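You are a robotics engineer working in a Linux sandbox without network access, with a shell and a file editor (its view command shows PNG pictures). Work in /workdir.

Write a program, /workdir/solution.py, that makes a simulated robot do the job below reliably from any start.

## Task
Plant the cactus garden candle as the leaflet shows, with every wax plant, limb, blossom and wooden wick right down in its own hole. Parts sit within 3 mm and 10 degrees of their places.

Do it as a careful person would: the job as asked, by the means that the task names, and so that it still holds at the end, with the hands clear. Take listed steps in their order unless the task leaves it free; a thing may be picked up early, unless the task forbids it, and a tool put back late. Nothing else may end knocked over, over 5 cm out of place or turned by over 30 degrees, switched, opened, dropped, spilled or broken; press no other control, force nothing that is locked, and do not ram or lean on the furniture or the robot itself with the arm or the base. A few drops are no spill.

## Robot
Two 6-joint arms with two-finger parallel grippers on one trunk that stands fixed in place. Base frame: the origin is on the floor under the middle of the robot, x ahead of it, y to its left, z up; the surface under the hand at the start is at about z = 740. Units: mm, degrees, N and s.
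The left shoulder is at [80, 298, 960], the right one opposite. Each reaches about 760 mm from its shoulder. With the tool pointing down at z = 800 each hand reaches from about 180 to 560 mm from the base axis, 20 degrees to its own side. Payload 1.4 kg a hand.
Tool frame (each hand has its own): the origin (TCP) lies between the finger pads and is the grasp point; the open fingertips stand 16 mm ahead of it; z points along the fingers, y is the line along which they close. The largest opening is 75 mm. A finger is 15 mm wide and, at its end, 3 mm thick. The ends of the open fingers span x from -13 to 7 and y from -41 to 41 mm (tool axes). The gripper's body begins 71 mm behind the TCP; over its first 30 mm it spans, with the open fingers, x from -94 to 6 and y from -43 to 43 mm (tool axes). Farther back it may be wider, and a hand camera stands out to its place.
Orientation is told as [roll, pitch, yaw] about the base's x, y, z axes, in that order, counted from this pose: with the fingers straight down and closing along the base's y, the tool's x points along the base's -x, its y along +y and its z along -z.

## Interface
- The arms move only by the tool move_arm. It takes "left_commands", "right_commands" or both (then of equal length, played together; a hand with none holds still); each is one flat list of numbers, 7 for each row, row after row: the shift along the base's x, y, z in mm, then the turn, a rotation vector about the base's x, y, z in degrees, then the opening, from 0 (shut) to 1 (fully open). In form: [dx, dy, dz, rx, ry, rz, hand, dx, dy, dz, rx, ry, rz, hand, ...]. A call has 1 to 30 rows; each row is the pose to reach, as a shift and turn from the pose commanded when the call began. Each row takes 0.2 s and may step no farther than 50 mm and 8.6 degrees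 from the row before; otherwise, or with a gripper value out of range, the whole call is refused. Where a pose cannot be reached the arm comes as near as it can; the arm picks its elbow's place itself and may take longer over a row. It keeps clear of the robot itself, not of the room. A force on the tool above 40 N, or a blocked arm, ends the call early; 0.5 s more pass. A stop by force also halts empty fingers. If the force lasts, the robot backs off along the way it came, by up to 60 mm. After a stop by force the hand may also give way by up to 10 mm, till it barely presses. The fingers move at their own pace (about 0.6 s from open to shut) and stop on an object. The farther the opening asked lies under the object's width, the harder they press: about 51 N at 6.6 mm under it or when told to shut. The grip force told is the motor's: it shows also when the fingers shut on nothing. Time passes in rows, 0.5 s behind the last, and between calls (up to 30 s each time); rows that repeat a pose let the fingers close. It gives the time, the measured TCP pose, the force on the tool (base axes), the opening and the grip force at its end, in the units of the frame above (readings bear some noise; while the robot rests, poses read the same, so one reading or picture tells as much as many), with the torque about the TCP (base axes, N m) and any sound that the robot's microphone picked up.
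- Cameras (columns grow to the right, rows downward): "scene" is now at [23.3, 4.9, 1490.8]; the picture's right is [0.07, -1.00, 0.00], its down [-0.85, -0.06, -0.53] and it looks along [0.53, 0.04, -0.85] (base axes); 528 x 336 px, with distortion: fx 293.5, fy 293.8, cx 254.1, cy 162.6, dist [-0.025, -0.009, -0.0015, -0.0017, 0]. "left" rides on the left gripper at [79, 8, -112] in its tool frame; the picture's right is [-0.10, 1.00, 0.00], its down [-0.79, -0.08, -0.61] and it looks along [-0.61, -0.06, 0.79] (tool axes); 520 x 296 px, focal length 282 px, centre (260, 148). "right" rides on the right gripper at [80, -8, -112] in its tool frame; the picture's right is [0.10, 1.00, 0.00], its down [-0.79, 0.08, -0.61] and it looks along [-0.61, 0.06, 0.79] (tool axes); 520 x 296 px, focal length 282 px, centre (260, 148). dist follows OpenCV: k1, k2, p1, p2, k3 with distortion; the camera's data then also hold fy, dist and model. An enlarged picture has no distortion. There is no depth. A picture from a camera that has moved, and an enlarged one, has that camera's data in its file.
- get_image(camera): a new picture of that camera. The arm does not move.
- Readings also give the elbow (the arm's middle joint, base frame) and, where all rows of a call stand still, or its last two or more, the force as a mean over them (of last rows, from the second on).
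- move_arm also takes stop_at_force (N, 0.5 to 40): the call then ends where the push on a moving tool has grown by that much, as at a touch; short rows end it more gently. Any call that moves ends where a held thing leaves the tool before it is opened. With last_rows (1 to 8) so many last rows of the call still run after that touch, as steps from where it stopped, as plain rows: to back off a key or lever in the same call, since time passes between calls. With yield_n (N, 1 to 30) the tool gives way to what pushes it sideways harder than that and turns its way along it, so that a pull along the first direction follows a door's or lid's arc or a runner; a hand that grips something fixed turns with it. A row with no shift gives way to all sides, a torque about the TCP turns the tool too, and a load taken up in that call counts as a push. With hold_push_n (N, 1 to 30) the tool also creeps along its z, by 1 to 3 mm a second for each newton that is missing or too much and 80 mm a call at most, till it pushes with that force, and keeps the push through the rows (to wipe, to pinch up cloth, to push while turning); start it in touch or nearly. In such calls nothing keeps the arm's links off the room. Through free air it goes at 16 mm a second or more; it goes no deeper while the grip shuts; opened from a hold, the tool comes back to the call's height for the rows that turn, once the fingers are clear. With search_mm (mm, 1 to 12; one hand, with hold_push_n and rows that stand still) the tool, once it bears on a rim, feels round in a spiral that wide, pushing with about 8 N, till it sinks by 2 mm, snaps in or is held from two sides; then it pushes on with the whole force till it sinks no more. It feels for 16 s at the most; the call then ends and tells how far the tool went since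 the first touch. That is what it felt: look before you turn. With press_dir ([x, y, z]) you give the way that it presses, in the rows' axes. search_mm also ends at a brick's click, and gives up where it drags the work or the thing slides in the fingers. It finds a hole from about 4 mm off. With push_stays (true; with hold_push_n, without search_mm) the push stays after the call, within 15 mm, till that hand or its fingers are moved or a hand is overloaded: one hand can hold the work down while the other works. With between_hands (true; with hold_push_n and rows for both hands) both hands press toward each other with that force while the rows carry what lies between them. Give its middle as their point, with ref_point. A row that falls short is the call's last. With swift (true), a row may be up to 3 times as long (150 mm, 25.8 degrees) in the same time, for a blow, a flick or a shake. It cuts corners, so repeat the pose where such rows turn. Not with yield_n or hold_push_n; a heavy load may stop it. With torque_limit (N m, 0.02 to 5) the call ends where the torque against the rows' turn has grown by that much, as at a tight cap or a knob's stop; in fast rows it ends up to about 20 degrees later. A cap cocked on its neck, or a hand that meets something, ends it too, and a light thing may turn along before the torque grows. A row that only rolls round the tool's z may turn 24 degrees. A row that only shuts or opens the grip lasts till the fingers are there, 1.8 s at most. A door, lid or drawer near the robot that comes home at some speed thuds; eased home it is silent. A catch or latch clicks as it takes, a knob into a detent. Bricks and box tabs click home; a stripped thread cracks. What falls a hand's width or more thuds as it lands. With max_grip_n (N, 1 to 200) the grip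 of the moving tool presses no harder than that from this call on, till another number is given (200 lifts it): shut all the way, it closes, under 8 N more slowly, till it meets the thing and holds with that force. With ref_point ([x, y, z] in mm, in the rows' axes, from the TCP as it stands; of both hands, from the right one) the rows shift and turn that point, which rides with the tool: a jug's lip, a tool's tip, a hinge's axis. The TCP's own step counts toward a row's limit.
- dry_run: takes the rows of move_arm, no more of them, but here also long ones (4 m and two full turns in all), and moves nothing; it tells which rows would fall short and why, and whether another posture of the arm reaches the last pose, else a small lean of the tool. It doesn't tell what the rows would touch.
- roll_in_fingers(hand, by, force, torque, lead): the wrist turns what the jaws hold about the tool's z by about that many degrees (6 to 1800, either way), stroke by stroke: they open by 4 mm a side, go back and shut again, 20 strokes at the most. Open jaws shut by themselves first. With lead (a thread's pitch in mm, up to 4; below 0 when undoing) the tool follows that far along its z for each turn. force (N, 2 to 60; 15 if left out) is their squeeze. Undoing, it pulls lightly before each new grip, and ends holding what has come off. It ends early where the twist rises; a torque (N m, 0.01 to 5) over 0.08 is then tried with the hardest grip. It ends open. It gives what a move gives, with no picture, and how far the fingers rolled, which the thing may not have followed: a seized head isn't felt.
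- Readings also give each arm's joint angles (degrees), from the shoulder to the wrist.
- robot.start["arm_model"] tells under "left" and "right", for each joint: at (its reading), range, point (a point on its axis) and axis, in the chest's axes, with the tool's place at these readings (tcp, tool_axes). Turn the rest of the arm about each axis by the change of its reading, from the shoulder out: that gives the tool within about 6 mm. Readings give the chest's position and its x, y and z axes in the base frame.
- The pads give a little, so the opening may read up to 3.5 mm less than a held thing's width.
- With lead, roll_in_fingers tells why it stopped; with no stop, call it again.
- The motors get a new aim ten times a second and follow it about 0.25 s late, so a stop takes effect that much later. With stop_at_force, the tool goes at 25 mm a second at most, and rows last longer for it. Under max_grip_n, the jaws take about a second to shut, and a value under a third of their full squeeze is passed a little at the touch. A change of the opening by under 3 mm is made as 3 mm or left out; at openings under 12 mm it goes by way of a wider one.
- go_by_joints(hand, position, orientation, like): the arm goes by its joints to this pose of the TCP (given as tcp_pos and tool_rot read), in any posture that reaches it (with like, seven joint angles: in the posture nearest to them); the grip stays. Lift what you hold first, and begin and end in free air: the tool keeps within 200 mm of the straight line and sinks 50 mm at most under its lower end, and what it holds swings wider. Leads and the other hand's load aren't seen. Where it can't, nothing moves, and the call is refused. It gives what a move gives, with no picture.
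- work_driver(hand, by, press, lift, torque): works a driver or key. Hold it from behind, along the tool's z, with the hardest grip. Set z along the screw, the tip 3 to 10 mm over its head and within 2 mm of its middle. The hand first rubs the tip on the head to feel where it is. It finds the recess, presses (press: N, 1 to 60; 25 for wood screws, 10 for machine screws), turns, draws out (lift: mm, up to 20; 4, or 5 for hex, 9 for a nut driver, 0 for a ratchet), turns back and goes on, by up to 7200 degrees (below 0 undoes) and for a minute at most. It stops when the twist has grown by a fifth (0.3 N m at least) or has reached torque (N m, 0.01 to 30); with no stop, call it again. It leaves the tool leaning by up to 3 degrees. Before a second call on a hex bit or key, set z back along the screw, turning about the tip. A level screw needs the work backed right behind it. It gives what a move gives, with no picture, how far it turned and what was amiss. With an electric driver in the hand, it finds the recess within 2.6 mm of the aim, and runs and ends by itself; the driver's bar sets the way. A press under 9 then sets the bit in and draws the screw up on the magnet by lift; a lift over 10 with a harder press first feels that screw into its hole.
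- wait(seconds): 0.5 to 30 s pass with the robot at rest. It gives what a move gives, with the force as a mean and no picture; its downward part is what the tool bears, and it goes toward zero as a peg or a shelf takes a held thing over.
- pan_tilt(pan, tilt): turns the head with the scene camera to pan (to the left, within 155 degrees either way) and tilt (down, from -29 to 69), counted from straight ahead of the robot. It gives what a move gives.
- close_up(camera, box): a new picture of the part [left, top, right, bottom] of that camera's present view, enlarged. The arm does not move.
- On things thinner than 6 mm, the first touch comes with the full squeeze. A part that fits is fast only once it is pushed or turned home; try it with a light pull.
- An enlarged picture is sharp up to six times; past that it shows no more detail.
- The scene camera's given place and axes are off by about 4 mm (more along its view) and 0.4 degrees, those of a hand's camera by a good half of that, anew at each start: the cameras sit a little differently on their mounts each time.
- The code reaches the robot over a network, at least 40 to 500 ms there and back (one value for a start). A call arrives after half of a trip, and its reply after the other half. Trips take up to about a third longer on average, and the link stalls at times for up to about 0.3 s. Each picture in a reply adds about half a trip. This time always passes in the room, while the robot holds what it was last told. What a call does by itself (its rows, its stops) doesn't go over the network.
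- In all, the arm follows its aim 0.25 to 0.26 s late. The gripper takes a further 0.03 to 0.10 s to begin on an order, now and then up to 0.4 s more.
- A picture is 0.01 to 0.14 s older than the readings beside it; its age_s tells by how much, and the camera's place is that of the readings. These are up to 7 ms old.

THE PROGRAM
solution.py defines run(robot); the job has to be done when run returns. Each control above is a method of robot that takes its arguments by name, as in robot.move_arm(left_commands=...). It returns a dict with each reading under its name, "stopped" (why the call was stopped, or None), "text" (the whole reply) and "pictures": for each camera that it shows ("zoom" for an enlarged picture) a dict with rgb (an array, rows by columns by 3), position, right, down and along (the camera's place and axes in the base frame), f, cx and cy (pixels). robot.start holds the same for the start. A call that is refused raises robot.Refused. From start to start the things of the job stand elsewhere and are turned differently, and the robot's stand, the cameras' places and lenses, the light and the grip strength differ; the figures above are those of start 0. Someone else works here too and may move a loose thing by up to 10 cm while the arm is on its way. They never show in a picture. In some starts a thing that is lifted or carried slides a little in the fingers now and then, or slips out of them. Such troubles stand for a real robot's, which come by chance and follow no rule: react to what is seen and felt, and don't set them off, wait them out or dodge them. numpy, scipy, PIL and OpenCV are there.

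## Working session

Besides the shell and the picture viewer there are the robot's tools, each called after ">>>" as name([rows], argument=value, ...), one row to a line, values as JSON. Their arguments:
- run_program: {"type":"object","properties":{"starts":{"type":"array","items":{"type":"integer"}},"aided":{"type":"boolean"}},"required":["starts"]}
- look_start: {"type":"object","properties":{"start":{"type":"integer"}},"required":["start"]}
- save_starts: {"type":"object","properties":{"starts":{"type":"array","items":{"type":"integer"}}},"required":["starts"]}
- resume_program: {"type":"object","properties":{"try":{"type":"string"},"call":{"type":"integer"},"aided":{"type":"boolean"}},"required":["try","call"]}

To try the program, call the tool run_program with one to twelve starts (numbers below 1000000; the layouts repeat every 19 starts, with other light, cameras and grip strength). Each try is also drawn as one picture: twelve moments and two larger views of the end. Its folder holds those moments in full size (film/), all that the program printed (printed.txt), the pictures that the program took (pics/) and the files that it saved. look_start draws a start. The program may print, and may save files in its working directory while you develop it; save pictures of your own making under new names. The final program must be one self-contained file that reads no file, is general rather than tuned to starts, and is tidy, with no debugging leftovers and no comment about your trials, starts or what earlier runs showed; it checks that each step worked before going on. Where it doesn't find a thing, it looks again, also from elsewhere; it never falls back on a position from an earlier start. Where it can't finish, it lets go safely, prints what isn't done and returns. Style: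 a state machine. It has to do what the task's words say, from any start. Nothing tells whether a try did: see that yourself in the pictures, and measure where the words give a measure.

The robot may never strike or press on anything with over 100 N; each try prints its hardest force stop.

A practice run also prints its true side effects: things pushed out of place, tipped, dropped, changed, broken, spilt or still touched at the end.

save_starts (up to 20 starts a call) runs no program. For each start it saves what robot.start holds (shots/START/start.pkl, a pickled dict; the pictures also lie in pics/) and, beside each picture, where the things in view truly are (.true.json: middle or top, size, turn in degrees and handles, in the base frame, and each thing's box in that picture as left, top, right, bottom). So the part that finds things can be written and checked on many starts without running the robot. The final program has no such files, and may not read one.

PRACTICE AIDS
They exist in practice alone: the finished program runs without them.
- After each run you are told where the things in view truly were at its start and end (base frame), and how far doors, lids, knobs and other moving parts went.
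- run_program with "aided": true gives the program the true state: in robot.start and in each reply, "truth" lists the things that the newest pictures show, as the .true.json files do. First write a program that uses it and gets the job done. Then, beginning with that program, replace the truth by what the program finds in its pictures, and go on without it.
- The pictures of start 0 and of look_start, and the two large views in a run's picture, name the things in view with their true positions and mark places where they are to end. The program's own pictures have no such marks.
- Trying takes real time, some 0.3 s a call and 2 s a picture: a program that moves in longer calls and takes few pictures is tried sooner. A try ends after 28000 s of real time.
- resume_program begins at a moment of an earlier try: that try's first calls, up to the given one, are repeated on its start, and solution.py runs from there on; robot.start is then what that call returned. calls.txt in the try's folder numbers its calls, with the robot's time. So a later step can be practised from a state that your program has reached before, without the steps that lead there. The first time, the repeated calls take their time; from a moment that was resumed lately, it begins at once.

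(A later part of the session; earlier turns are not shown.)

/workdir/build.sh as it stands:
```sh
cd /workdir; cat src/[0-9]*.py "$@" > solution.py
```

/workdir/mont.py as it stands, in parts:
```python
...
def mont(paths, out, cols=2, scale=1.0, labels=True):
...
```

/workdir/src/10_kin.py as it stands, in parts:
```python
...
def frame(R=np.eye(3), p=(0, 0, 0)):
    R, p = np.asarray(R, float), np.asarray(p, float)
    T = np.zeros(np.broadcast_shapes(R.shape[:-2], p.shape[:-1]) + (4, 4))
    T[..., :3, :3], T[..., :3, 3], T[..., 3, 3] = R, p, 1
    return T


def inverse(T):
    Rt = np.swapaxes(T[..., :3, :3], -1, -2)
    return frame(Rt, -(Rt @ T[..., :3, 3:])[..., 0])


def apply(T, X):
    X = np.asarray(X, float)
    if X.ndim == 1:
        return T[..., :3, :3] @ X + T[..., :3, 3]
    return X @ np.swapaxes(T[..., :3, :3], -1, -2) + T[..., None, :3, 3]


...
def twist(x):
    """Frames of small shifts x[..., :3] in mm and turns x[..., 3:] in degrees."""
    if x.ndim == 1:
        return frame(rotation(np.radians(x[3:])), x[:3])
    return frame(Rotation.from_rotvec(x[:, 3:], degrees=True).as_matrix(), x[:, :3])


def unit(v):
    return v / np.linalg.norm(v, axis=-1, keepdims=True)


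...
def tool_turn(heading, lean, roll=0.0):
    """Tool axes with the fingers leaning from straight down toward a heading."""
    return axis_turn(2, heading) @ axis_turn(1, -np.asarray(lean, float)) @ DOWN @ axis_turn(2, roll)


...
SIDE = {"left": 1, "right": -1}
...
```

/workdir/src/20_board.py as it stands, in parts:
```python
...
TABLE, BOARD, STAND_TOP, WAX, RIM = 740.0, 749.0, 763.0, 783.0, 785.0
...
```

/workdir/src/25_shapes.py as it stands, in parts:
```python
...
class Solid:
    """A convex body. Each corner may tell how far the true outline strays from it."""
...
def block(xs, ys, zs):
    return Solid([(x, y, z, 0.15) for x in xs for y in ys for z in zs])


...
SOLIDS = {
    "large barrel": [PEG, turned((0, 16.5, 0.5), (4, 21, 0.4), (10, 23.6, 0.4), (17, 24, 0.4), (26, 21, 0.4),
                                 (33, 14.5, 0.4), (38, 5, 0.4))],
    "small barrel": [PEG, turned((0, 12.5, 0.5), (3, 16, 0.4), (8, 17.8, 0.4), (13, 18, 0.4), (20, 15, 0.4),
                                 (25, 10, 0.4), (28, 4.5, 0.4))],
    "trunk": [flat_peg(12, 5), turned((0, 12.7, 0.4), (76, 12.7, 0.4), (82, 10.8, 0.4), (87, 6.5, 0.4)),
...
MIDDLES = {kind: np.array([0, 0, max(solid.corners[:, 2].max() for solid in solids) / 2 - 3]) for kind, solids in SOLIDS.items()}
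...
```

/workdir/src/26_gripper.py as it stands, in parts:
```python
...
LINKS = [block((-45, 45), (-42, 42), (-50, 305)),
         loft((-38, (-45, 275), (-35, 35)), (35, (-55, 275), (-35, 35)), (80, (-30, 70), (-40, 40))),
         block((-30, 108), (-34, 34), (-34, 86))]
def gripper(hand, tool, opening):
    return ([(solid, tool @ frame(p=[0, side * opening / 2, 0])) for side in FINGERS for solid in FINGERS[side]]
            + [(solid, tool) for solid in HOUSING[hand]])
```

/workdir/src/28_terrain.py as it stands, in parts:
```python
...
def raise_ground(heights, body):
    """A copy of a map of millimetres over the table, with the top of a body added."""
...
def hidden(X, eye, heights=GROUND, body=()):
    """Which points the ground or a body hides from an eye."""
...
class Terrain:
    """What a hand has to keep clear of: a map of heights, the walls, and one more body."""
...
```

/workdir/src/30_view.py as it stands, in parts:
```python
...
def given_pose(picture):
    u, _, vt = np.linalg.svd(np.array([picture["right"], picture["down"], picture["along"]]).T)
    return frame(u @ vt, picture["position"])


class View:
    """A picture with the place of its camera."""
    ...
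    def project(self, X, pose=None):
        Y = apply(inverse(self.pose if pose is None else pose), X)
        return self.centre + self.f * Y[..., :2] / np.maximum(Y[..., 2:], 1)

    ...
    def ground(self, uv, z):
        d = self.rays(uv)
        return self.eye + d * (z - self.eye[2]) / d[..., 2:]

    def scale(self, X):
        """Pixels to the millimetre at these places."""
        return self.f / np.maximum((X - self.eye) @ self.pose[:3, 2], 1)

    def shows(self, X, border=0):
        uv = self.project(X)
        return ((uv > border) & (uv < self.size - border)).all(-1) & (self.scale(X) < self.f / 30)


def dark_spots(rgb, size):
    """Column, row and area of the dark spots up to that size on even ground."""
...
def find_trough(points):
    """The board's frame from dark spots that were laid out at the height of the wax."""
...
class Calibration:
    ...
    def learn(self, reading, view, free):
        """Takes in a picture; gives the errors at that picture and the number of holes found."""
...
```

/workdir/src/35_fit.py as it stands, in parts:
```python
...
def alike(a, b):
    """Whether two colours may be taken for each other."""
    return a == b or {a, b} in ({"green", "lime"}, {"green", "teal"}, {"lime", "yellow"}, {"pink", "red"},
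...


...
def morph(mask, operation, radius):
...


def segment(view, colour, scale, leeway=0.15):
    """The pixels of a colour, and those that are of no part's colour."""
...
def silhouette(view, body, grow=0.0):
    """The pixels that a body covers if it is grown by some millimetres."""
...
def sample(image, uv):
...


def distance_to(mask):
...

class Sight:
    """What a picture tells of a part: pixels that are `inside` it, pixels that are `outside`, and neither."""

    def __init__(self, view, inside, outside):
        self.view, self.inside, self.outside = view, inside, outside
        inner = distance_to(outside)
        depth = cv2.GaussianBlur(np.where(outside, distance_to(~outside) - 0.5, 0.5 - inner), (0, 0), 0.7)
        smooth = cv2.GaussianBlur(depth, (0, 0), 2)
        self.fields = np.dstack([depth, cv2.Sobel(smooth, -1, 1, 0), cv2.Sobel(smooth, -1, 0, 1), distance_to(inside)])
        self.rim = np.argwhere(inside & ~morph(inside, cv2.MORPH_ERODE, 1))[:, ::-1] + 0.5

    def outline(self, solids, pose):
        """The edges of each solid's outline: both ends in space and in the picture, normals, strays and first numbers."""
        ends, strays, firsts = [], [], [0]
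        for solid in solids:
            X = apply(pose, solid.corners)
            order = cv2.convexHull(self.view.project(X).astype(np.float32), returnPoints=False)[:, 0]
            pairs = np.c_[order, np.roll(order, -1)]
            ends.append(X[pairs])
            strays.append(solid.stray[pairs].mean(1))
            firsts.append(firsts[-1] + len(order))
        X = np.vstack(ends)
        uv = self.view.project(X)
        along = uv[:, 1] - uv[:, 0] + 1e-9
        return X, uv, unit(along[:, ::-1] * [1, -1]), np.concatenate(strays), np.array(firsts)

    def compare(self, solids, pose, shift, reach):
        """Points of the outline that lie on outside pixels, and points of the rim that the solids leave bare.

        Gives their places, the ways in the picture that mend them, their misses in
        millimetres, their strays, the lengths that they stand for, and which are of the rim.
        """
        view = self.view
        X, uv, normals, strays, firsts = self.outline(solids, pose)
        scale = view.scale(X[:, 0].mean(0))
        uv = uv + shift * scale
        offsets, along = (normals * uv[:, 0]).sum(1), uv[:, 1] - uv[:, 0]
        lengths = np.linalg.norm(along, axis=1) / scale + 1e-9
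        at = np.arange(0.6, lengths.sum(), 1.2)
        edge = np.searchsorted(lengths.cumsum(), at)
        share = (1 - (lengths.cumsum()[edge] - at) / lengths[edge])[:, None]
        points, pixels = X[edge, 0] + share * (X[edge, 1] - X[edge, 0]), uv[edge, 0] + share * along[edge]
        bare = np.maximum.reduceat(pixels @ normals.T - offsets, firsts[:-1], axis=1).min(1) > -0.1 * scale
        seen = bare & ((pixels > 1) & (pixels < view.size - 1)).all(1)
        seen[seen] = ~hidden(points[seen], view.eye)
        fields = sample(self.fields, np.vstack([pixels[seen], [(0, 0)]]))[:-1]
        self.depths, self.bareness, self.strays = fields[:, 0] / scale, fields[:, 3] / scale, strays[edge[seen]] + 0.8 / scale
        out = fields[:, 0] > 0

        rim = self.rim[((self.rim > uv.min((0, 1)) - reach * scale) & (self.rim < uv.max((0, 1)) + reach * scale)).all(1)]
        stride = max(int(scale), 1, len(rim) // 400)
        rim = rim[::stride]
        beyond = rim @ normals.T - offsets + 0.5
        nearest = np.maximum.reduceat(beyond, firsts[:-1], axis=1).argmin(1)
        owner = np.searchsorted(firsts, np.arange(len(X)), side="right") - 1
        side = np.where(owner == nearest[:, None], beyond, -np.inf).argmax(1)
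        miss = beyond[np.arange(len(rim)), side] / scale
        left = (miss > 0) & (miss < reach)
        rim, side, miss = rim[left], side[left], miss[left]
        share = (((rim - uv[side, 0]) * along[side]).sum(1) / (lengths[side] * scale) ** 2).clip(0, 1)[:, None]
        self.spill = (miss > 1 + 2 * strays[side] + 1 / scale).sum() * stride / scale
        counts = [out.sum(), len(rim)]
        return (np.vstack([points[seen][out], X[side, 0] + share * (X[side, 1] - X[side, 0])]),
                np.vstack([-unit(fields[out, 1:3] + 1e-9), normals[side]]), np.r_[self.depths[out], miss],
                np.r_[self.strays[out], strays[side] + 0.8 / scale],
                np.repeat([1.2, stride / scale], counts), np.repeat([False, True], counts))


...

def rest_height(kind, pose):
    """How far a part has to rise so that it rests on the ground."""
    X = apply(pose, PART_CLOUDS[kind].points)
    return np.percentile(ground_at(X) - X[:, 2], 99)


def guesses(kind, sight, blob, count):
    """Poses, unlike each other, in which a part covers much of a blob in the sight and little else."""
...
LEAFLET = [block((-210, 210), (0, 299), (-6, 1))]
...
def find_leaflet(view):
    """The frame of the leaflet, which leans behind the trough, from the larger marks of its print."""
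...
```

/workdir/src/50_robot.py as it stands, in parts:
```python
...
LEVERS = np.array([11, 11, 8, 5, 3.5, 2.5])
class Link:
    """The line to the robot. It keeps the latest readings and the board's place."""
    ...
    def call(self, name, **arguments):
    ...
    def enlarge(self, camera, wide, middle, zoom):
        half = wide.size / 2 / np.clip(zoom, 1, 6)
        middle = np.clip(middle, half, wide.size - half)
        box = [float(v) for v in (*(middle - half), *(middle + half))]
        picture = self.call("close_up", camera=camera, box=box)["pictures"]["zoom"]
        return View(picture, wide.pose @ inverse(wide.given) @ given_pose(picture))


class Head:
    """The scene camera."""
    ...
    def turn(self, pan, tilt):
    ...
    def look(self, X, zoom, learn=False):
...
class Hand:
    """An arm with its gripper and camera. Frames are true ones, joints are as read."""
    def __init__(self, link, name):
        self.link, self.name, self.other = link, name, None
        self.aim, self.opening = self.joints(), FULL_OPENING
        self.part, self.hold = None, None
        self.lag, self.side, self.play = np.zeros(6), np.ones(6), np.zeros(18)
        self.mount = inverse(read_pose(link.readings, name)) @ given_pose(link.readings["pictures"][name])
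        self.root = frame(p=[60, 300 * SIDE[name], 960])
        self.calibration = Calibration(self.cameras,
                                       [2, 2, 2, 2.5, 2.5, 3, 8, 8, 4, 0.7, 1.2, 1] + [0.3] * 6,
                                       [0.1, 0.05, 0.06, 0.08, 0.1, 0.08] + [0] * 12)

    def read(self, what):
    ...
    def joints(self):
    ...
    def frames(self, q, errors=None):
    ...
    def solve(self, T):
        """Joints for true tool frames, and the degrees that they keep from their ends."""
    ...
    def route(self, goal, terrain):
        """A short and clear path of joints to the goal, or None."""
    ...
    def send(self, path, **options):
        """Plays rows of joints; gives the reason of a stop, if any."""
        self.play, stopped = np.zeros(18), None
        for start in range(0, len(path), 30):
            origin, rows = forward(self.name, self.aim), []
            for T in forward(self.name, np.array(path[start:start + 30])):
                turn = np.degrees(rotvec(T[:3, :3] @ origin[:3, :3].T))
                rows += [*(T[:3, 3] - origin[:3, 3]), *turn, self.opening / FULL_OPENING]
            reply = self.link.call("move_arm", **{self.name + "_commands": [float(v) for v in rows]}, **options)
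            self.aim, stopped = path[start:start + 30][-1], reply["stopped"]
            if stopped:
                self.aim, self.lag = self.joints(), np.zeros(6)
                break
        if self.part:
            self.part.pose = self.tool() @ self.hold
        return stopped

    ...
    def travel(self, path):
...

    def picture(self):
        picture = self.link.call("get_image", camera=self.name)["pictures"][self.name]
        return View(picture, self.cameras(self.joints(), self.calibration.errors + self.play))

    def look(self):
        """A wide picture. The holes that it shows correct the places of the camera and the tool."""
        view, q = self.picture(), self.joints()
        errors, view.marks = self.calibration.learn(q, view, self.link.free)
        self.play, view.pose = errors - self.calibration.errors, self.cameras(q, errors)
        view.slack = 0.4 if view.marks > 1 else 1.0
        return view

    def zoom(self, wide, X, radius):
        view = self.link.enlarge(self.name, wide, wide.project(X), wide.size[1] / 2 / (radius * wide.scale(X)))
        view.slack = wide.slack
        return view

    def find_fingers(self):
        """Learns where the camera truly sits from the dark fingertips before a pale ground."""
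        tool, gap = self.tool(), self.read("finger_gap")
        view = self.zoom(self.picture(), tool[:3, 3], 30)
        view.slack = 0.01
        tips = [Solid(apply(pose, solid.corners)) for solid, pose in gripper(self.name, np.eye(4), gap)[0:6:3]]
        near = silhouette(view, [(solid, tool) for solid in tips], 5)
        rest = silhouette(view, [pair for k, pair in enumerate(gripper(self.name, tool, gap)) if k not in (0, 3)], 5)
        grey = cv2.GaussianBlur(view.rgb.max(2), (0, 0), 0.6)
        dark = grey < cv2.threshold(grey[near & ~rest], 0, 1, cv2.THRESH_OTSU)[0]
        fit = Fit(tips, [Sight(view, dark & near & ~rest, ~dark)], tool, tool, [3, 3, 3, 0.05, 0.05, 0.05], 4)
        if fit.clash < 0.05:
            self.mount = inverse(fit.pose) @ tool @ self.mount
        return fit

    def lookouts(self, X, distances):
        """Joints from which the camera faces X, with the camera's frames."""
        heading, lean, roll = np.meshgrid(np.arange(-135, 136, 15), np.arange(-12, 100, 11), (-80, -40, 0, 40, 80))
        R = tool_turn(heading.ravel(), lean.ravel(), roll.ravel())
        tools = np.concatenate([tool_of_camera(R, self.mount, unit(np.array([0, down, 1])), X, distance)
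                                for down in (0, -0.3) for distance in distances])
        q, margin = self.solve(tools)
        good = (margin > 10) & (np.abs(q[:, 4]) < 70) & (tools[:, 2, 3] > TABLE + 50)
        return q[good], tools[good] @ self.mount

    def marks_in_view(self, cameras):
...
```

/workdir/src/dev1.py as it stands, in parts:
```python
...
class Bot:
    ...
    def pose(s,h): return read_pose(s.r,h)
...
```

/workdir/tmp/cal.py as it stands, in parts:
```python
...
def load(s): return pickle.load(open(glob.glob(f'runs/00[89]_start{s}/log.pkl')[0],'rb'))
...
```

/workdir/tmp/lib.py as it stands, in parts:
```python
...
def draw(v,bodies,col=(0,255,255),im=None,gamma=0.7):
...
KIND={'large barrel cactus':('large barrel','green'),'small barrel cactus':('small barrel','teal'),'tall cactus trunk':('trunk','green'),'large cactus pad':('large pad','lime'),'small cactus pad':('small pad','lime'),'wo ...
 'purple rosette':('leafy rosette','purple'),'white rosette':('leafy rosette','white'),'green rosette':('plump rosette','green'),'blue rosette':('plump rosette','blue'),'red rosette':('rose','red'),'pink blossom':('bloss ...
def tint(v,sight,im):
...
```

View /workdir/tmp/b.png

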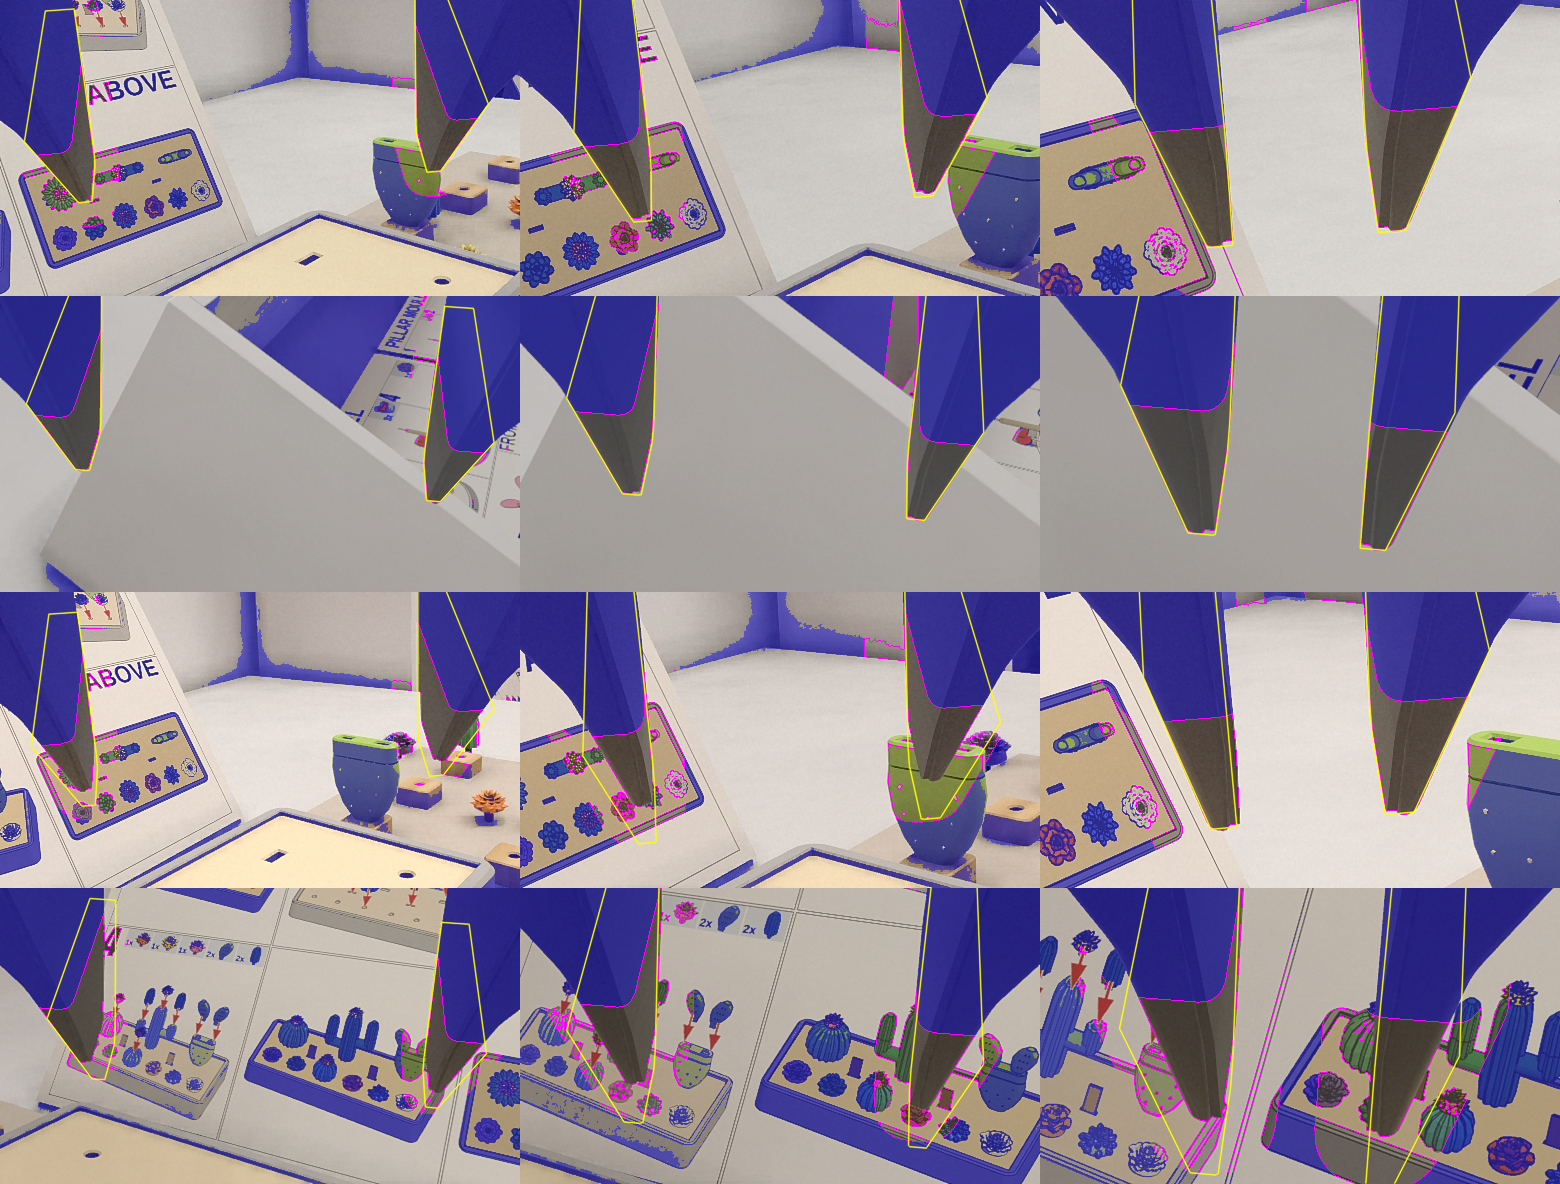

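```bash
cd /workdir && python3 - <<'E'
s=open('src/35_fit.py').read()
a=s.index('class Sight:'); b=s.index('def rest_height')
s=s[:a]+'''class Sight:
    """What a picture tells of a part: pixels that are `inside` it, pixels that are `outside`, and neither.

    Among `cluttered` pixels other things may have the part's colour.
    """

    def __init__(self, view, inside, outside, cluttered=False):
        self.view, self.inside, self.outside = view, inside, outside
        depth = np.where(outside, distance_to(~outside) - 0.5, 0.5 - distance_to(outside))
        smooth = cv2.GaussianBlur(depth, (0, 0), 2)
        self.fields = np.dstack([cv2.GaussianBlur(depth, (0, 0), 0.7), cv2.Sobel(smooth, -1, 1, 0),
                                 cv2.Sobel(smooth, -1, 0, 1), distance_to(inside)])
        self.rim = np.argwhere(inside & ~morph(inside, cv2.MORPH_ERODE, 1) & ~np.asarray(cluttered))[:, ::-1] + 0.5


class Outline:
    """The outline of some solids in a sight, moved by some millimetres in the picture.

    Its two comparisons give places on it, the ways in the picture that mend them, their
    misses in millimetres, the misses that are to be expected, and the lengths that they stand for.
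    """

    def __init__(self, sight, solids, pose, shift):
        self.sight, view = sight, sight.view
        ends, strays, self.firsts = [], [], []
        for solid in solids:
            X = apply(pose, solid.corners)
            order = cv2.convexHull(view.project(X).astype(np.float32), returnPoints=False)[:, 0]
            pairs = np.stack([order, np.roll(order, -1)], 1)
            self.firsts.append(sum(map(len, ends)))
            ends.append(X[pairs])
            strays.append(solid.stray[pairs].mean(1))
        self.ends, self.scale = np.vstack(ends), view.scale(pose[:3, 3])
        self.strays = np.concatenate(strays) + 0.7 / self.scale
        uv = view.project(self.ends) + shift * self.scale
        self.starts, self.steps = uv[:, 0], uv[:, 1] - uv[:, 0] + 1e-9
        self.normals = unit(self.steps[:, ::-1] * [1, -1])

    def beyond(self, pixels):
        """How far pixels lie beyond each edge, and beyond each solid."""
        edges = (pixels @ self.normals.T - (self.normals * self.starts).sum(1)) / self.scale
        return edges, np.maximum.reduceat(edges, self.firsts, axis=1)

    def places(self, edge, share):
        return self.ends[edge, 0] + share[:, None] * (self.ends[edge, 1] - self.ends[edge, 0])

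    def against_edges(self):
        """Compares the visible outline with the edge of the outside pixels."""
        view, lengths = self.sight.view, np.linalg.norm(self.steps, axis=1) / self.scale
        at = np.arange(0.6, lengths.sum(), 1.2)
        edge = np.searchsorted(lengths.cumsum(), at)
        share = 1 - (lengths.cumsum()[edge] - at) / lengths[edge]
        X, pixels = self.places(edge, share), self.starts[edge] + share[:, None] * self.steps[edge]
        depth, *slope, _ = sample(self.sight.fields, pixels).T
        outward = unit(np.stack(slope, 1) + 1e-9)
        bordered = sample(self.sight.fields, pixels - depth[:, None] * outward)[:, 3] < 1.5 + 0.25 * self.scale
        seen = (self.beyond(pixels)[1].min(1) > -0.1) & ((pixels > 1) & (pixels < view.size - 1)).all(1)
        seen[seen] = ~hidden(X[seen], view.eye)
        miss, allowed = depth / self.scale, 0.4 + 1.6 * self.strays[edge]
        self.tally = np.array([seen, seen & bordered & (np.abs(miss) < allowed), seen & (miss > allowed + 0.5)]).sum(1)
        used = seen & ((miss > 0) | (bordered & ((outward * self.normals[edge]).sum(1) > 0.5)))
        return X[used], -outward[used], miss[used], self.strays[edge[used]], 1.2

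    def against_rim(self, reach):
        """Compares the outline with those inside pixels near it that it leaves bare."""
        rim, around = self.sight.rim, reach * self.scale
        rim = rim[((rim > self.starts.min(0) - around) & (rim < self.starts.max(0) + around)).all(1)]
        stride = max(int(self.scale), 1, len(rim) // 400)
        rim = rim[::stride]
        edges, solids = self.beyond(rim)
        left = (solids.min(1) > 0) & (solids.min(1) < reach)
        owner = np.searchsorted(self.firsts, np.arange(len(self.ends)), side="right") - 1
        edge = np.where(owner == solids[left].argmin(1)[:, None], edges[left], -np.inf).argmax(1)
        share = ((rim[left] - self.starts[edge]) * self.steps[edge]).sum(1) / (self.steps[edge] ** 2).sum(1)
        return (self.places(edge, share.clip(0, 1)), self.normals[edge], solids[left].min(1), self.strays[edge],
                stride / self.scale)


class Fit:
    """The pose of some solids that suits the sights best, within `reach` millimetres of a guess.

    The guess holds within `spread`: millimetres along, and degrees about, the axes of the frame `about`.
    `agree` and `clash` are the shares of the outline that lie on a seen edge and on plain background.
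    """

    def __init__(self, solids, sights, guess, about, spread, reach):
        slack = np.concatenate([spread] + [[sight.view.slack] * 2 for sight in sights])
        x, local = np.zeros(len(slack)), inverse(about) @ guess
        for blur in reach * np.array([1, 1, 0.7, 0.7, 0.5, 0.5, 0.3, 0.3, 0.2, 0.1, 0.1, 0.05, 0, 0, 0, 0]):
            pivot, tally, spill = about @ twist(x[:6]), np.zeros(3), 0
            H, g = np.diag(slack ** -2.0), -x / slack ** 2
            for k, sight in enumerate(sights):
                view, own = sight.view, slice(6 + 2 * k, 8 + 2 * k)
                outline = Outline(sight, solids, pivot @ local, x[own])
                edges, rim = outline.against_edges(), outline.against_rim(5 + 1.5 * blur)
                tally, spill = tally + outline.tally, spill + rim[4] * (rim[2] > 1 + 2 * rim[3]).sum()
                for (X, way, miss, stray, length), firm in ((edges, edges[2] > 0), (rim, False)):
                    slant = (way * (view.project(X) - view.centre)).sum(1) / view.f
                    push = np.column_stack([way, -slant]) @ view.pose[:3, :3].T
                    J = np.zeros((len(X), len(x)))
                    J[:, :3], J[:, own] = push @ about[:3, :3], way
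                    J[:, 3:6] = np.radians(np.cross(X - pivot[:3, 3], push)) @ about[:3, :3]
                    trust = 1 / (1 + (miss / (3 * stray + 0.5 * blur)) ** 2)
                    weight = length / 4 / (stray + 0.1 * blur) ** 2 * np.where(firm, trust, 0.65 * trust ** 2)
                    H, g = H + J.T @ (J * weight[:, None]), g + J.T @ (miss * weight)
            x = x + np.linalg.solve(H + np.diag(0.02 * H.diagonal() + 0.03), g)
        self.pose, self.doubt = about @ twist(x[:6]) @ local, np.sqrt(np.linalg.inv(H).diagonal()[:6])
        self.agree, self.clash, self.spill = np.append(tally[1:], spill / 1.2) / (tally[0] + 10)
        self.merit = self.agree - 2.5 * self.clash - 0.5 * min(self.spill, 0.4)


'''+s[b:]
open('src/35_fit.py','w').write(s)

s=open('src/50_robot.py').read()
a=s.index('    def picture(self):'); b=s.index('    def lookouts(')
s=s[:a]+'''    def look(self):
        """A wide picture. The holes that it shows correct the places of the camera and the tool."""
        picture, q = self.link.call("get_image", camera=self.name)["pictures"][self.name], self.joints()
        self.wide = View(picture, self.cameras(q))
        errors, self.marks = self.calibration.learn(q, self.wide, self.link.free)
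        self.play, self.wide.pose = errors - self.calibration.errors, self.cameras(q, errors)
        self.wide.slack = 0.4 if self.marks > 1 else 1.0

    def zoom(self, X, radius):
        zoom = self.wide.size[1] / 2 / (radius * self.wide.scale(X))
        return self.link.enlarge(self.name, self.wide, self.wide.project(X), zoom)

    def find_fingers(self, views):
        """Learns where the camera truly sits, from what stays dark in like views before several grounds."""
        tool, gap = self.tool(), self.read("finger_gap")
        view, body = views[-1], gripper(self.name, np.eye(4), gap)
        tips = [Solid(apply(pose, solid.corners)) for solid, pose in (body[0], body[3])]
        near = silhouette(view, [(solid, tool) for solid in tips], 5)
        rest = silhouette(view, [(solid, tool @ pose) for solid, pose in body[1:3] + body[4:]], 2)
        grey = cv2.GaussianBlur(np.max([view.rgb.max(2) for view in views], axis=0), (0, 0), 0.6)
        dark = grey < cv2.threshold(grey[near], 0, 1, cv2.THRESH_OTSU)[0]
        view.slack = 0.01
        fit = Fit(tips, [Sight(view, dark & near, ~dark, rest)], tool, tool, [3, 3, 3, 0.05, 0.05, 0.05], 4)
        if fit.clash < 0.03:
            self.mount = inverse(fit.pose) @ tool @ self.mount
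        return fit

'''+s[b:]
s=s.replace("        self.part, self.hold = None, None\n","        self.part, self.hold, self.wide, self.marks = None, None, None, 0\n")
s=s.replace("        self.play, stopped = np.zeros(18), None\n","        self.play, self.wide, stopped = np.zeros(18), None, None\n")
s=s.replace('''        return View(picture, wide.pose @ inverse(wide.given) @ given_pose(picture))
''','''        view = View(picture, wide.pose @ inverse(wide.given) @ given_pose(picture))
        view.slack = wide.slack
        return view
''')
open('src/50_robot.py','w').write(s)
E
cat > src/60_room.py <<'E'


# ----------------------------------------------------------------- the room
KIT = [("large barrel", "green"), ("trunk", "green"), ("large pad", "lime"), ("small barrel", "teal"),
       ("wick", "brown"), ("wick", "brown"), ("leafy rosette", "purple"), ("plump rosette", "green"),
       ("rose", "red"), ("plump rosette", "blue"), ("leafy rosette", "white"), ("blossom", "pink"),
       ("blossom", "yellow"), ("blossom", "orange"), ("arm", "green"), ("arm", "green"),
       ("small pad", "lime"), ("small pad", "lime")]
PARKING = {name: np.array([25.0 * side, -45, 130, 85, 0, 0]) for name, side in SIDE.items()}
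PEDESTAL = [block((-300, 158), (-480, 480), (0, 895)), block((-300, 80), (-90, 90), (0, 1600))]
LOOSE_HEIGHT = block((-280, 260), (-WALLS, WALLS), (TABLE, 850))


class Trouble(Exception):
    """A step did not go as planned."""


class Part:
    def __init__(self, kind, colour):
        self.kind, self.colour = kind, colour
        self.pose = None

    def __str__(self):
        return f"{self.colour} {self.kind}"

    def body(self):
        return [(solid, self.pose) for solid in SOLIDS[self.kind]]

    def points(self):
        return apply(self.pose, PART_CLOUDS[self.kind].points)

    def middle(self):
        return apply(self.pose, MIDDLES[self.kind])


class Room:
    """The robot, the parts, and the ways to see where they are."""

    def __init__(self, robot):
        self.link = Link(robot)
        self.head = Head(self.link)
        self.hands = left, right = [Hand(self.link, name) for name in SIDE]
        left.other, right.other = right, left
        self.parts = [Part(*entry) for entry in KIT]
        self.leaflet, self.wary, self.terrains = [], True, {}

    def lying(self):
        """The parts that have a known place and are in no hand."""
        return [part for part in self.parts if part.pose is not None and all(hand.part is not part for hand in self.hands)]

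    def terrain(self, without=None):
        """All that is in the way. While the robot is wary, parts may stand anywhere."""
        parts = [part for part in self.lying() if part is not without]
        body = self.leaflet + [(solid, self.link.base) for solid in PEDESTAL] + [(LOOSE_HEIGHT, np.eye(4))] * self.wary
        key = (len(body), *(part.pose.tobytes() for part in parts))
        if key not in self.terrains:
            heights = raise_ground(GROUND, [piece for part in parts for piece in part.body()])
            self.terrains = dict(list(self.terrains.items())[-1:]) | {key: Terrain(heights, body)}
        return self.terrains[key]

    def go(self, hand, q):
        """Moves an arm clear of all else; the other arm makes way if it has to."""
        if np.abs(q - hand.aim).max() < 0.5:
            return
        path = hand.route(q, self.terrain())
        if path is None and not hand.other.part:
            aside = hand.other.route(PARKING[hand.other.name], self.terrain())
            if aside is not None:
                hand.other.travel(aside)
                path = hand.route(q, self.terrain())
        if path is None:
            raise Trouble(f"the {hand.name} arm has no clear way")
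        stopped = hand.travel(path)
        if stopped:
            raise Trouble(f"the {hand.name} arm was stopped: {stopped}")

    def park(self):
        for hand in sorted(self.hands, key=lambda hand: -hand.tool()[2, 3]):
            self.go(hand, PARKING[hand.name])

    def find_board(self):
        """Finds the board and the leaflet with the scene camera."""
        for pan, tilt, zoom in ((0, 52, 2.6), (0, 52, 2.0), (4, 48, 2.3), (-4, 56, 3.0)):
            self.link.base = np.eye(4)
            self.head.turn(pan, tilt)
            view = self.head.look(np.array([560, -20, WAX]), zoom)
            board = find_trough(view.ground(dark_spots(view.rgb, 11)[:, :2], WAX))
            if board is None:
                continue
            self.link.base = inverse(board)
            for y in (0, -260, 260):
                self.head.look(np.array([-50, y, STAND_TOP]), 4, learn=True)
            leaflet = find_leaflet(self.head.look(np.array([200, 0, 860]), 2.2))
            if leaflet is not None:
                self.leaflet = [(solid, leaflet) for solid in LEAFLET]
                return
        raise Trouble("the trough and its leaflet are not in sight")

    def calibrate(self, hand):
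        """Shows the holes to a hand's camera from postures that differ as much as can be."""
        side, terrain = SIDE[hand.name], self.terrain()
        q, cameras = map(np.concatenate, zip(*(hand.lookouts(np.array([-30, side * y, WAX]), (230, 300))
                                               for y in (0, 120, 240))))
        marks = hand.marks_in_view(cameras)
        good = np.flatnonzero((marks > 6) & (hand.frames(q)[-1][:, 2, 3] > 885))
        good = good[hand.room(q[good], terrain, least=5) == TIERS]
        q, cameras, marks = q[good], cameras[good], marks[good]
        steepest = (marks - 25 * cameras[:, 2, 2] - np.abs(q[:, 4:]).sum(1) / 10).argmax()
        chosen, fingers = [steepest], []
        for _ in range(9):
            chosen.append((cdist(q * [2, 1, 1, 1, 1, 0.6], q[chosen] * [2, 1, 1, 1, 1, 0.6]).min(1) + marks).argmax())
        while chosen:
            self.go(hand, q[chosen.pop(0)])
            chosen.sort(key=lambda k: np.abs(q[k] - hand.aim).max())
            hand.look()
            if len(fingers) < 4:
                fingers.append(hand.zoom(hand.tool()[:3, 3], 32))
                if len(fingers) == 4:
                    self.fingers = hand.find_fingers(fingers)
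        if len(hand.calibration.sightings) < 6:
            raise Trouble(f"the {hand.name} camera does not find the holes")

    def visible(self, points, eye, body, without=None):
        return 1 - hidden(points, eye, self.terrain(without).heights, body + self.leaflet).mean()

    def face(self, hand, points, eyes, slope, part):
        """Brings a free hand's camera to where it sees the points well, and otherwise than other eyes do."""
        X = points.mean(0)
        q, cameras = hand.lookouts(X, (210, 270, 350, 470))
        q, cameras = np.vstack([hand.aim, q]), np.concatenate([[hand.cameras(hand.aim)], cameras])
        ways, here = unit(cameras[:, :3, 3] - X), apply(inverse(cameras), X)
        worth = (0.25 * np.minimum(hand.marks_in_view(cameras), 4) - ((np.degrees(np.arcsin(ways[:, 2])) - slope) / 16) ** 2
                 - np.linalg.norm(here, axis=1) / 170 - np.linalg.norm((q - hand.aim) * LEVERS, axis=1) / 700)
        for eye in eyes:
            worth -= 4 * (ways @ unit(eye - X)) ** 4
        worth[0] += 0.7 if (np.abs(here[0, :2]) < here[0, 2] * np.array([0.7, 0.36])).all() and here[0, 2] > 190 else -100
        other, best = hand.other.body(), (-np.inf, None)
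        order = np.argsort(-worth)
        for batch in np.array_split(order[:1500], 15):
            for k in batch[hand.room(q[batch], self.terrain(), least=5) >= 3][:25]:
                if worth[k] > best[0]:
                    own = gripper(hand.name, cameras[k] @ inverse(hand.mount), hand.opening)[:6]
                    share = self.visible(points, cameras[k, :3, 3], own + other, part)
                    best = max(best, (worth[k] - 7 * (1 - share), k), key=lambda entry: entry[0])
            if len(batch) and best[0] > worth[batch[-1]]:
                break
        if best[1] is not None:
            self.go(hand, q[best[1]])

    def observe(self, points, movers, slope=42, part=None):
        """Enlarged views of some points from all cameras that see them, after the movers have come to look."""
        points = points[::1 + len(points) // 40]
        X, scene = points.mean(0), self.head.wide.eye
        radius = np.linalg.norm(points - X, axis=1).max() + 16
        eyes = [hand.cameras(hand.aim)[:3, 3] for hand in self.hands if hand not in movers]
        for hand in sorted(movers, key=lambda hand: -SIDE[hand.name] * X[1]):
            self.face(hand, points, eyes, slope, part)
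            eyes.append(hand.cameras(hand.aim)[:3, 3])
        views = []
        for hand in self.hands:
            if hand.wide is None:
                hand.look()
            if hand.wide.shows(X, 10):
                views.append(hand.zoom(X, radius))
        robot = [piece for hand in self.hands for piece in hand.body()]
        if self.visible(points, scene, robot, part) > 0.4:
            views.append(self.head.look(X, 6))
        for view in views:
            view.robot = robot
        return views

    def sight(self, view, colour, X, part=None, leeway=0.15):
        """What a view tells of a part near X, apart from the robot and the other things."""
        inside, outside = segment(view, colour, view.scale(X), leeway)
        robot, leaflet = silhouette(view, view.robot, 2), silhouette(view, self.leaflet, 3)
        others = [other for other in self.parts if other is not part and other.pose is not None]
        like = silhouette(view, [piece for other in others if alike(colour, other.colour) for piece in other.body()], 1.8)
        ahead = silhouette(view, [piece for other in others if other.colour == "white" for piece in other.body()], 1.8)
        if self.leaflet and (apply(inverse(self.leaflet[0][1]), np.array([X, view.eye]))[:, 2] * [-1, 1] > 0).all():
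            ahead |= leaflet
        if colour == "white":
            inside &= ~robot
        return Sight(view, inside & ~like & ~ahead, outside & ~robot & ~ahead, leaflet | morph(like, cv2.MORPH_DILATE, 2))
E
cat > src/dev3.py <<'E'


import pickle, os, time
np.set_printoptions(precision=2,suppress=True,linewidth=190)
START=int(os.getcwd().split('start')[-1]) if 'start' in os.getcwd() else -1
CENTRES=[(563,80),(613,-70),(513,80),(613,-20),(513,-70),(563,80),(613,80),(513,30),(563,-20),(513,-20),(613,-20),(613,-20),(513,-120),(563,-20),(613,-20),(563,-120),(563,30),(513,-70),(563,-20)]
C0=np.array([*CENTRES[START%19],0.])
LOG=[]
def pack(v):
    d={k:x for k,x in v.__dict__.items() if k not in('chroma','robot')}
    if hasattr(v,'robot'): d['robot_poses']=np.array([p for s,p in v.robot])
    return d
def keep(tag,v,**k): LOG.append(dict(tag=tag,v=pack(v) if v is not None else None,**k)); return v
def save(): pickle.dump(LOG,open('log.pkl','wb'))
def tool(p,az=0,lean=0,roll=0): return frame(tool_turn(az,lean,roll),p)
def setup(robot):
    room=Room(robot); t=time.process_time()
    for h in room.hands: h.travel([PARKING[h.name]])
    room.find_board()
    for h in room.hands:
        m=h.mount.copy(); room.calibrate(h); room.go(h,PARKING[h.name])
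        print(h.name,len(h.calibration.sightings),h.calibration.errors,'fingers',(m@inverse(h.mount))[:3,3],'%.2f %.2f'%(room.fingers.agree,room.fingers.clash))
    print('head',room.head.calibration.errors,'leaflet',room.leaflet[0][1][:2,3],'cpu %.1f'%(time.process_time()-t))
    return room
E
cat > tmp/e.py <<'E'
def run(robot):
    room=setup(robot)
    truth=pickle.load(open(glob.glob(f'/workdir/runs/00[89]_start{START%19}/log.pkl')[0],'rb'))[-1]['truth']
    truth=truth+[dict(name='wooden wick',centre=C0+(-150,y,769),size=[12,2,34],tilt=0,yaw=-90,foot_top_z=[752,786]) for y in (-275,-350)]
    robo=[p for h in room.hands for p in h.body()]
    keep('info',None,leaflet=room.leaflet[0][1],base=room.link.base,truth=truth,C=C0,hands={h.name:dict(e=h.calibration.errors,mount=h.mount) for h in room.hands})
    for x in (-150,110):
        for y in (465,155,-155,-465):
            v=room.head.look(np.array([x,y,760.]),3.6); v.robot=robo; keep('tile',v)
    for t in sorted(truth,key=lambda t:t['centre'][1]):
        X=np.array(t['centre'])-C0; r=max(t['size'])/2
        pts=X+r*np.vstack([np.eye(3),-np.eye(3)[:2],[(0,0,0)]])*[1,1,0.5]+[0,0,4]
        t0=time.process_time()
        for v in room.observe(pts,room.hands): keep('part',v,t=t,X=X)
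        print('%.1f'%(time.process_time()-t0),[h.marks for h in room.hands],end=' ')
    save()
import glob
E
sh build.sh src/dev3.py tmp/e.py
```

```text
(no output)
```

>>> run_program(starts=[15])

```text
start 15: the program ran to its end; ended at 165 s after 162 calls; force stops 0; side effects: none; picture: runs/016_start15/film.png
truly, at the start (base frame, mm): large barrel cactus middle [753.0, 126.0, 763.0], turned 128.0 degrees; tall cactus trunk middle [392.0, 256.0, 765.0], turned -84.0 degrees; small barrel cactus middle [603.0, 230.0, 772.0], turned -90.0 degrees; large cactus pad middle [603.0, -320.0, 785.0], turned 0.0 degrees; cactus arm middle [476.0, -365.0, 769.0], turned 63.0 degrees; cactus arm middle [616.0, -516.0, 769.0], turned 29.0 degrees; small cactus pad middle [508.0, 75.0, 774.0], turned -90.0 degrees; small cactus pad middle [508.0, 150.0, 774.0], turned -90.0 degrees; pink blossom middle [556.0, 176.0, 760.0], turned -21.0 degrees; yellow blossom middle [456.0, -277.0, 760.0], turned 135.0 degrees; orange blossom middle [548.0, -387.0, 760.0], turned 111.0 degrees; purple rosette middle [673.0, -494.0, 754.0], turned 148.0 degrees; green rosette middle [555.0, 286.0, 753.0], turned -16.0 degrees; red rosette middle [466.0, 173.0, 763.0], turned -161.0 degrees; blue rosette middle [337.0, 46.0, 753.0], turned 15.0 degrees; white rosette middle [378.0, -381.0, 762.0], turned 174.0 degrees
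truly, at the end (base frame, mm): large barrel cactus middle [753.0, 126.0, 763.0], turned 128.0 degrees; tall cactus trunk middle [392.0, 256.0, 765.0], turned -84.0 degrees; small barrel cactus middle [603.0, 230.0, 772.0], turned -90.0 degrees; large cactus pad middle [603.0, -320.0, 785.0], turned 0.0 degrees; cactus arm middle [616.0, -516.0, 769.0], turned 29.0 degrees; small cactus pad middle [508.0, 75.0, 774.0], turned -90.0 degrees; small cactus pad middle [508.0, 150.0, 774.0], turned -90.0 degrees; pink blossom middle [556.0, 176.0, 760.0], turned -21.0 degrees; yellow blossom middle [456.0, -277.0, 760.0], turned 135.0 degrees; orange blossom middle [548.0, -387.0, 760.0], turned 111.0 degrees; purple rosette middle [673.0, -494.0, 754.0], turned 148.0 degrees; green rosette middle [555.0, 286.0, 753.0], turned -16.0 degrees; red rosette middle [466.0, 173.0, 763.0], turned -161.0 degrees; blue rosette middle [337.0, 46.0, 753.0], turned 15.0 degrees; white rosette middle [378.0, -381.0, 762.0], turned 174.0 degrees; concrete trough middle [563.0, -120.0, 767.0], turned -90.0 degrees
left 9 [-0.21  0.1   0.58  1.32  0.76  0.29  7.57  4.33  0.99  0.12 -0.07 -0.05  0.31 -0.22  0.01 -0.02 -0.24  0.17] fingers [ 2.23 -2.36 -5.34] 0.64 0.00
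right 10 [-0.39  0.23  0.68 -0.55  1.82 -0.78  0.71  3.13  3.02 -0.29 -0.21 -0.1   0.01 -0.22 -0.08 -0.06 -0.05  0.16] fingers [ 1.16 -0.25  1.01] 0.62 0.00
head [ 1.65  2.58 -1.14 -0.12  0.07 -0.14] leaflet [134.    20.52] cpu 1.9
0.2 [0, 4] 0.1 [6, 4] 0.2 [6, 11] 0.1 [6, 11] 0.0 [6, 11] 0.2 [6, 9] 0.1 [6, 9] 0.2 [10, 10] 0.1 [10, 10] 0.2 [3, 6] 0.2 [6, 4] 0.3 [4, 7] 0.3 [8, 3] 0.1 [8, 3] 0.1 [8, 3] 0.1 [8, 2] 0.2 [5, 3] 0.2 [5, 2]
```

```bash
cd /workdir && cat >> tmp/lib.py <<'E'
ROBOT_SOLIDS=[s for h in SIDE for s in LINKS+[b for b,_ in gripper(h,np.eye(4),0)]]
_load=loadlog
def loadlog(run):
    L=_load(run)
    for l in L:
        if isinstance(l,dict) and l.get('v') and hasattr(l['v'],'robot_poses'): l['v'].robot=list(zip(ROBOT_SOLIDS,l['v'].robot_poses))
    return L
def crop(im,v,X,r,n=300):
    c=v.project(X); s=v.scale(X); k=n/2/(r*s)
    im=cv2.warpAffine(im,np.array([[k,0,n/2-k*c[0]],[0,k,n/2-k*c[1]]]),(n,n),flags=cv2.INTER_LINEAR)
    return np.ascontiguousarray(im[::-1,::-1]) if v.size[0]==520 else im
def fakeroom(L):
    r=Room.__new__(Room); r.parts=[Part(*e) for e in KIT]; r.hands=[]; r.leaflet=[(LEAFLET[0],L[0]['leaflet'])]; r.wary=False; r.terrains={}
    r.link=type('L',(),{})(); r.link.base=L[0]['base']; return r
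def groups(L):
    G={}
    for l in L:
        if l['tag']=='part': G.setdefault(tuple(l['X']),[]).append(l)
    return list(G.values())
E
cat > tmp/t6.py <<'E'
exec(open('tmp/lib.py').read())
ims=[]
for run in sys.argv[2:]:
  L=loadlog(run); room=fakeroom(L)
  for g in groups(L):
    t=g[0]['t']; kind,col=KIND[t['name']]; X=g[0]['X']
    S=[room.sight(l['v'],col,X) for l in g]
    box=[(block(*[(x-s/2,x+s/2) for x,s in zip(X,[max(t['size'])]*3)]),np.eye(4))]
    blobs=[s.inside&silhouette(s.view,box) for s in S]; k=int(np.argmax([b.sum()/s.view.scale(X)**2 for b,s in zip(blobs,S)]))
    if not blobs[k].any(): print('none',t['name']); continue
    t1=time.time(); G=guesses(kind,S[k],blobs[k],5); t2=time.time()
    F=[Fit(SOLIDS[kind],S,p,p@frame(p=MIDDLES[kind]),[10,10,10,20,20,20],8) for p in G]; t3=time.time()
    f=max(F,key=lambda f:f.merit); C=apply(f.pose,np.vstack([s.corners for s in SOLIDS[kind]]))
    print(f"{t['name'][:16]:16s} {len(S)} tilt {t['tilt']:3d} {np.degrees(np.arccos(f.pose[2,2])):5.1f} d",(C.min(0)+C.max(0))/2-X,np.array([a.merit for a in F]),f'{f.agree:.2f} {f.clash:.2f} {f.spill:.2f}  t {t2-t1:.2f} {t3-t2:.2f}')
    if re.search(sys.argv[1],t['name']):
        for s in S: ims.append(crop(draw(s.view,[(b,f.pose) for b in SOLIDS[kind]],im=tint(s.view,s,draw(s.view,[]))),s.view,X,max(t['size'])*0.75))
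mont(ims[:24],'tmp/a.png',6,1)
E
python3 tmp/t6.py 'barrel|trunk|white|wick|large' 016_start15
```

```text
cactus arm       3 tilt   0   0.7 d [-2.26 -0.65  3.47] [ 0.93 -0.03 -0.05  0.12 -0.04] 0.93 0.00 0.00  t 0.01 0.18
purple rosette   3 tilt   0   4.0 d [ 0.43 -0.04 -0.08] [0.94 0.85 0.67 0.65 0.53] 0.94 0.00 0.00  t 0.01 0.22
wooden wick      3 tilt   0   0.9 d [ 0.32  0.18 -1.35] [0.92 0.92 0.92 0.92 0.91] 0.92 0.00 0.00  t 0.10 0.13
wooden wick      3 tilt   0   0.5 d [ 0.2   0.19 -0.76] [-0.07  0.78 -0.36  0.92  0.92] 0.92 0.00 0.00  t 0.10 0.14
orange blossom   2 tilt   0   0.9 d [ 0.12  0.14 -0.18] [0.73 0.55 0.43 0.55 0.49] 0.73 0.00 0.00  t 0.02 0.15
white rosette    3 tilt   0  37.8 d [0.65 3.98 3.15] [0.56 0.52 0.52 0.52 0.54] 0.60 0.00 0.07  t 0.01 0.26
cactus arm       2 tilt   0   0.8 d [0.06 0.3  0.23] [0.94 0.86 0.94 0.85 0.84] 0.94 0.00 0.00  t 0.03 0.13
large cactus pad 3 tilt   0   0.4 d [-0.29  0.11 -0.99] [ 0.87  0.88 -0.37 -0.24 -0.86] 0.91 0.02 0.00  t 0.04 0.22
yellow blossom   3 tilt   0   1.0 d [ 0.08 -0.12  0.15] [0.94 0.81 0.7  0.81 0.49] 0.94 0.00 0.00  t 0.01 0.21
blue rosette     2 tilt   0   1.5 d [-0.42  0.63 -0.16] [0.91 0.56 0.66 0.89 0.9 ] 0.91 0.00 0.00  t 0.01 0.14
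small cactus pad 2 tilt   0   3.6 d [-0.38 -0.41  1.7 ] [ 0.92 -0.55 -0.64 -0.61  0.68] 0.92 0.00 0.00  t 0.22 0.13
large barrel cac 2 tilt  88  85.1 d [-1.82  0.81  1.69] [0.42 0.64 0.54 0.49 0.57] 0.65 0.00 0.00  t 0.01 0.15
small cactus pad 3 tilt   0   4.1 d [ 0.51 -0.36  0.74] [0.92 0.92 0.07 0.07 0.72] 0.92 0.00 0.01  t 0.23 0.18
red rosette      3 tilt   0   1.1 d [ 0.14  0.4  -0.3 ] [0.96 0.83 0.77 0.88 0.73] 0.96 0.00 0.00  t 0.01 0.22
pink blossom     3 tilt   0   1.2 d [ 0.06  0.38 -0.23] [0.95 0.89 0.88 0.93 0.85] 0.95 0.00 0.00  t 0.01 0.19
small barrel cac 3 tilt   0  12.5 d [0.1  0.25 2.69] [0.71 0.69 0.72 0.66 0.66] 0.73 0.00 0.01  t 0.01 0.19
tall cactus trun 3 tilt  96  96.0 d [-0.75 -0.4   0.31] [-0.16 -0.05 -0.3  -0.4   0.84] 0.84 0.00 0.00  t 0.23 0.42
green rosette    3 tilt   0 178.9 d [-0.3   0.36  3.74] [0.82 0.65 0.89 0.59 0.84] 0.89 0.00 0.00  t 0.01 0.23
```

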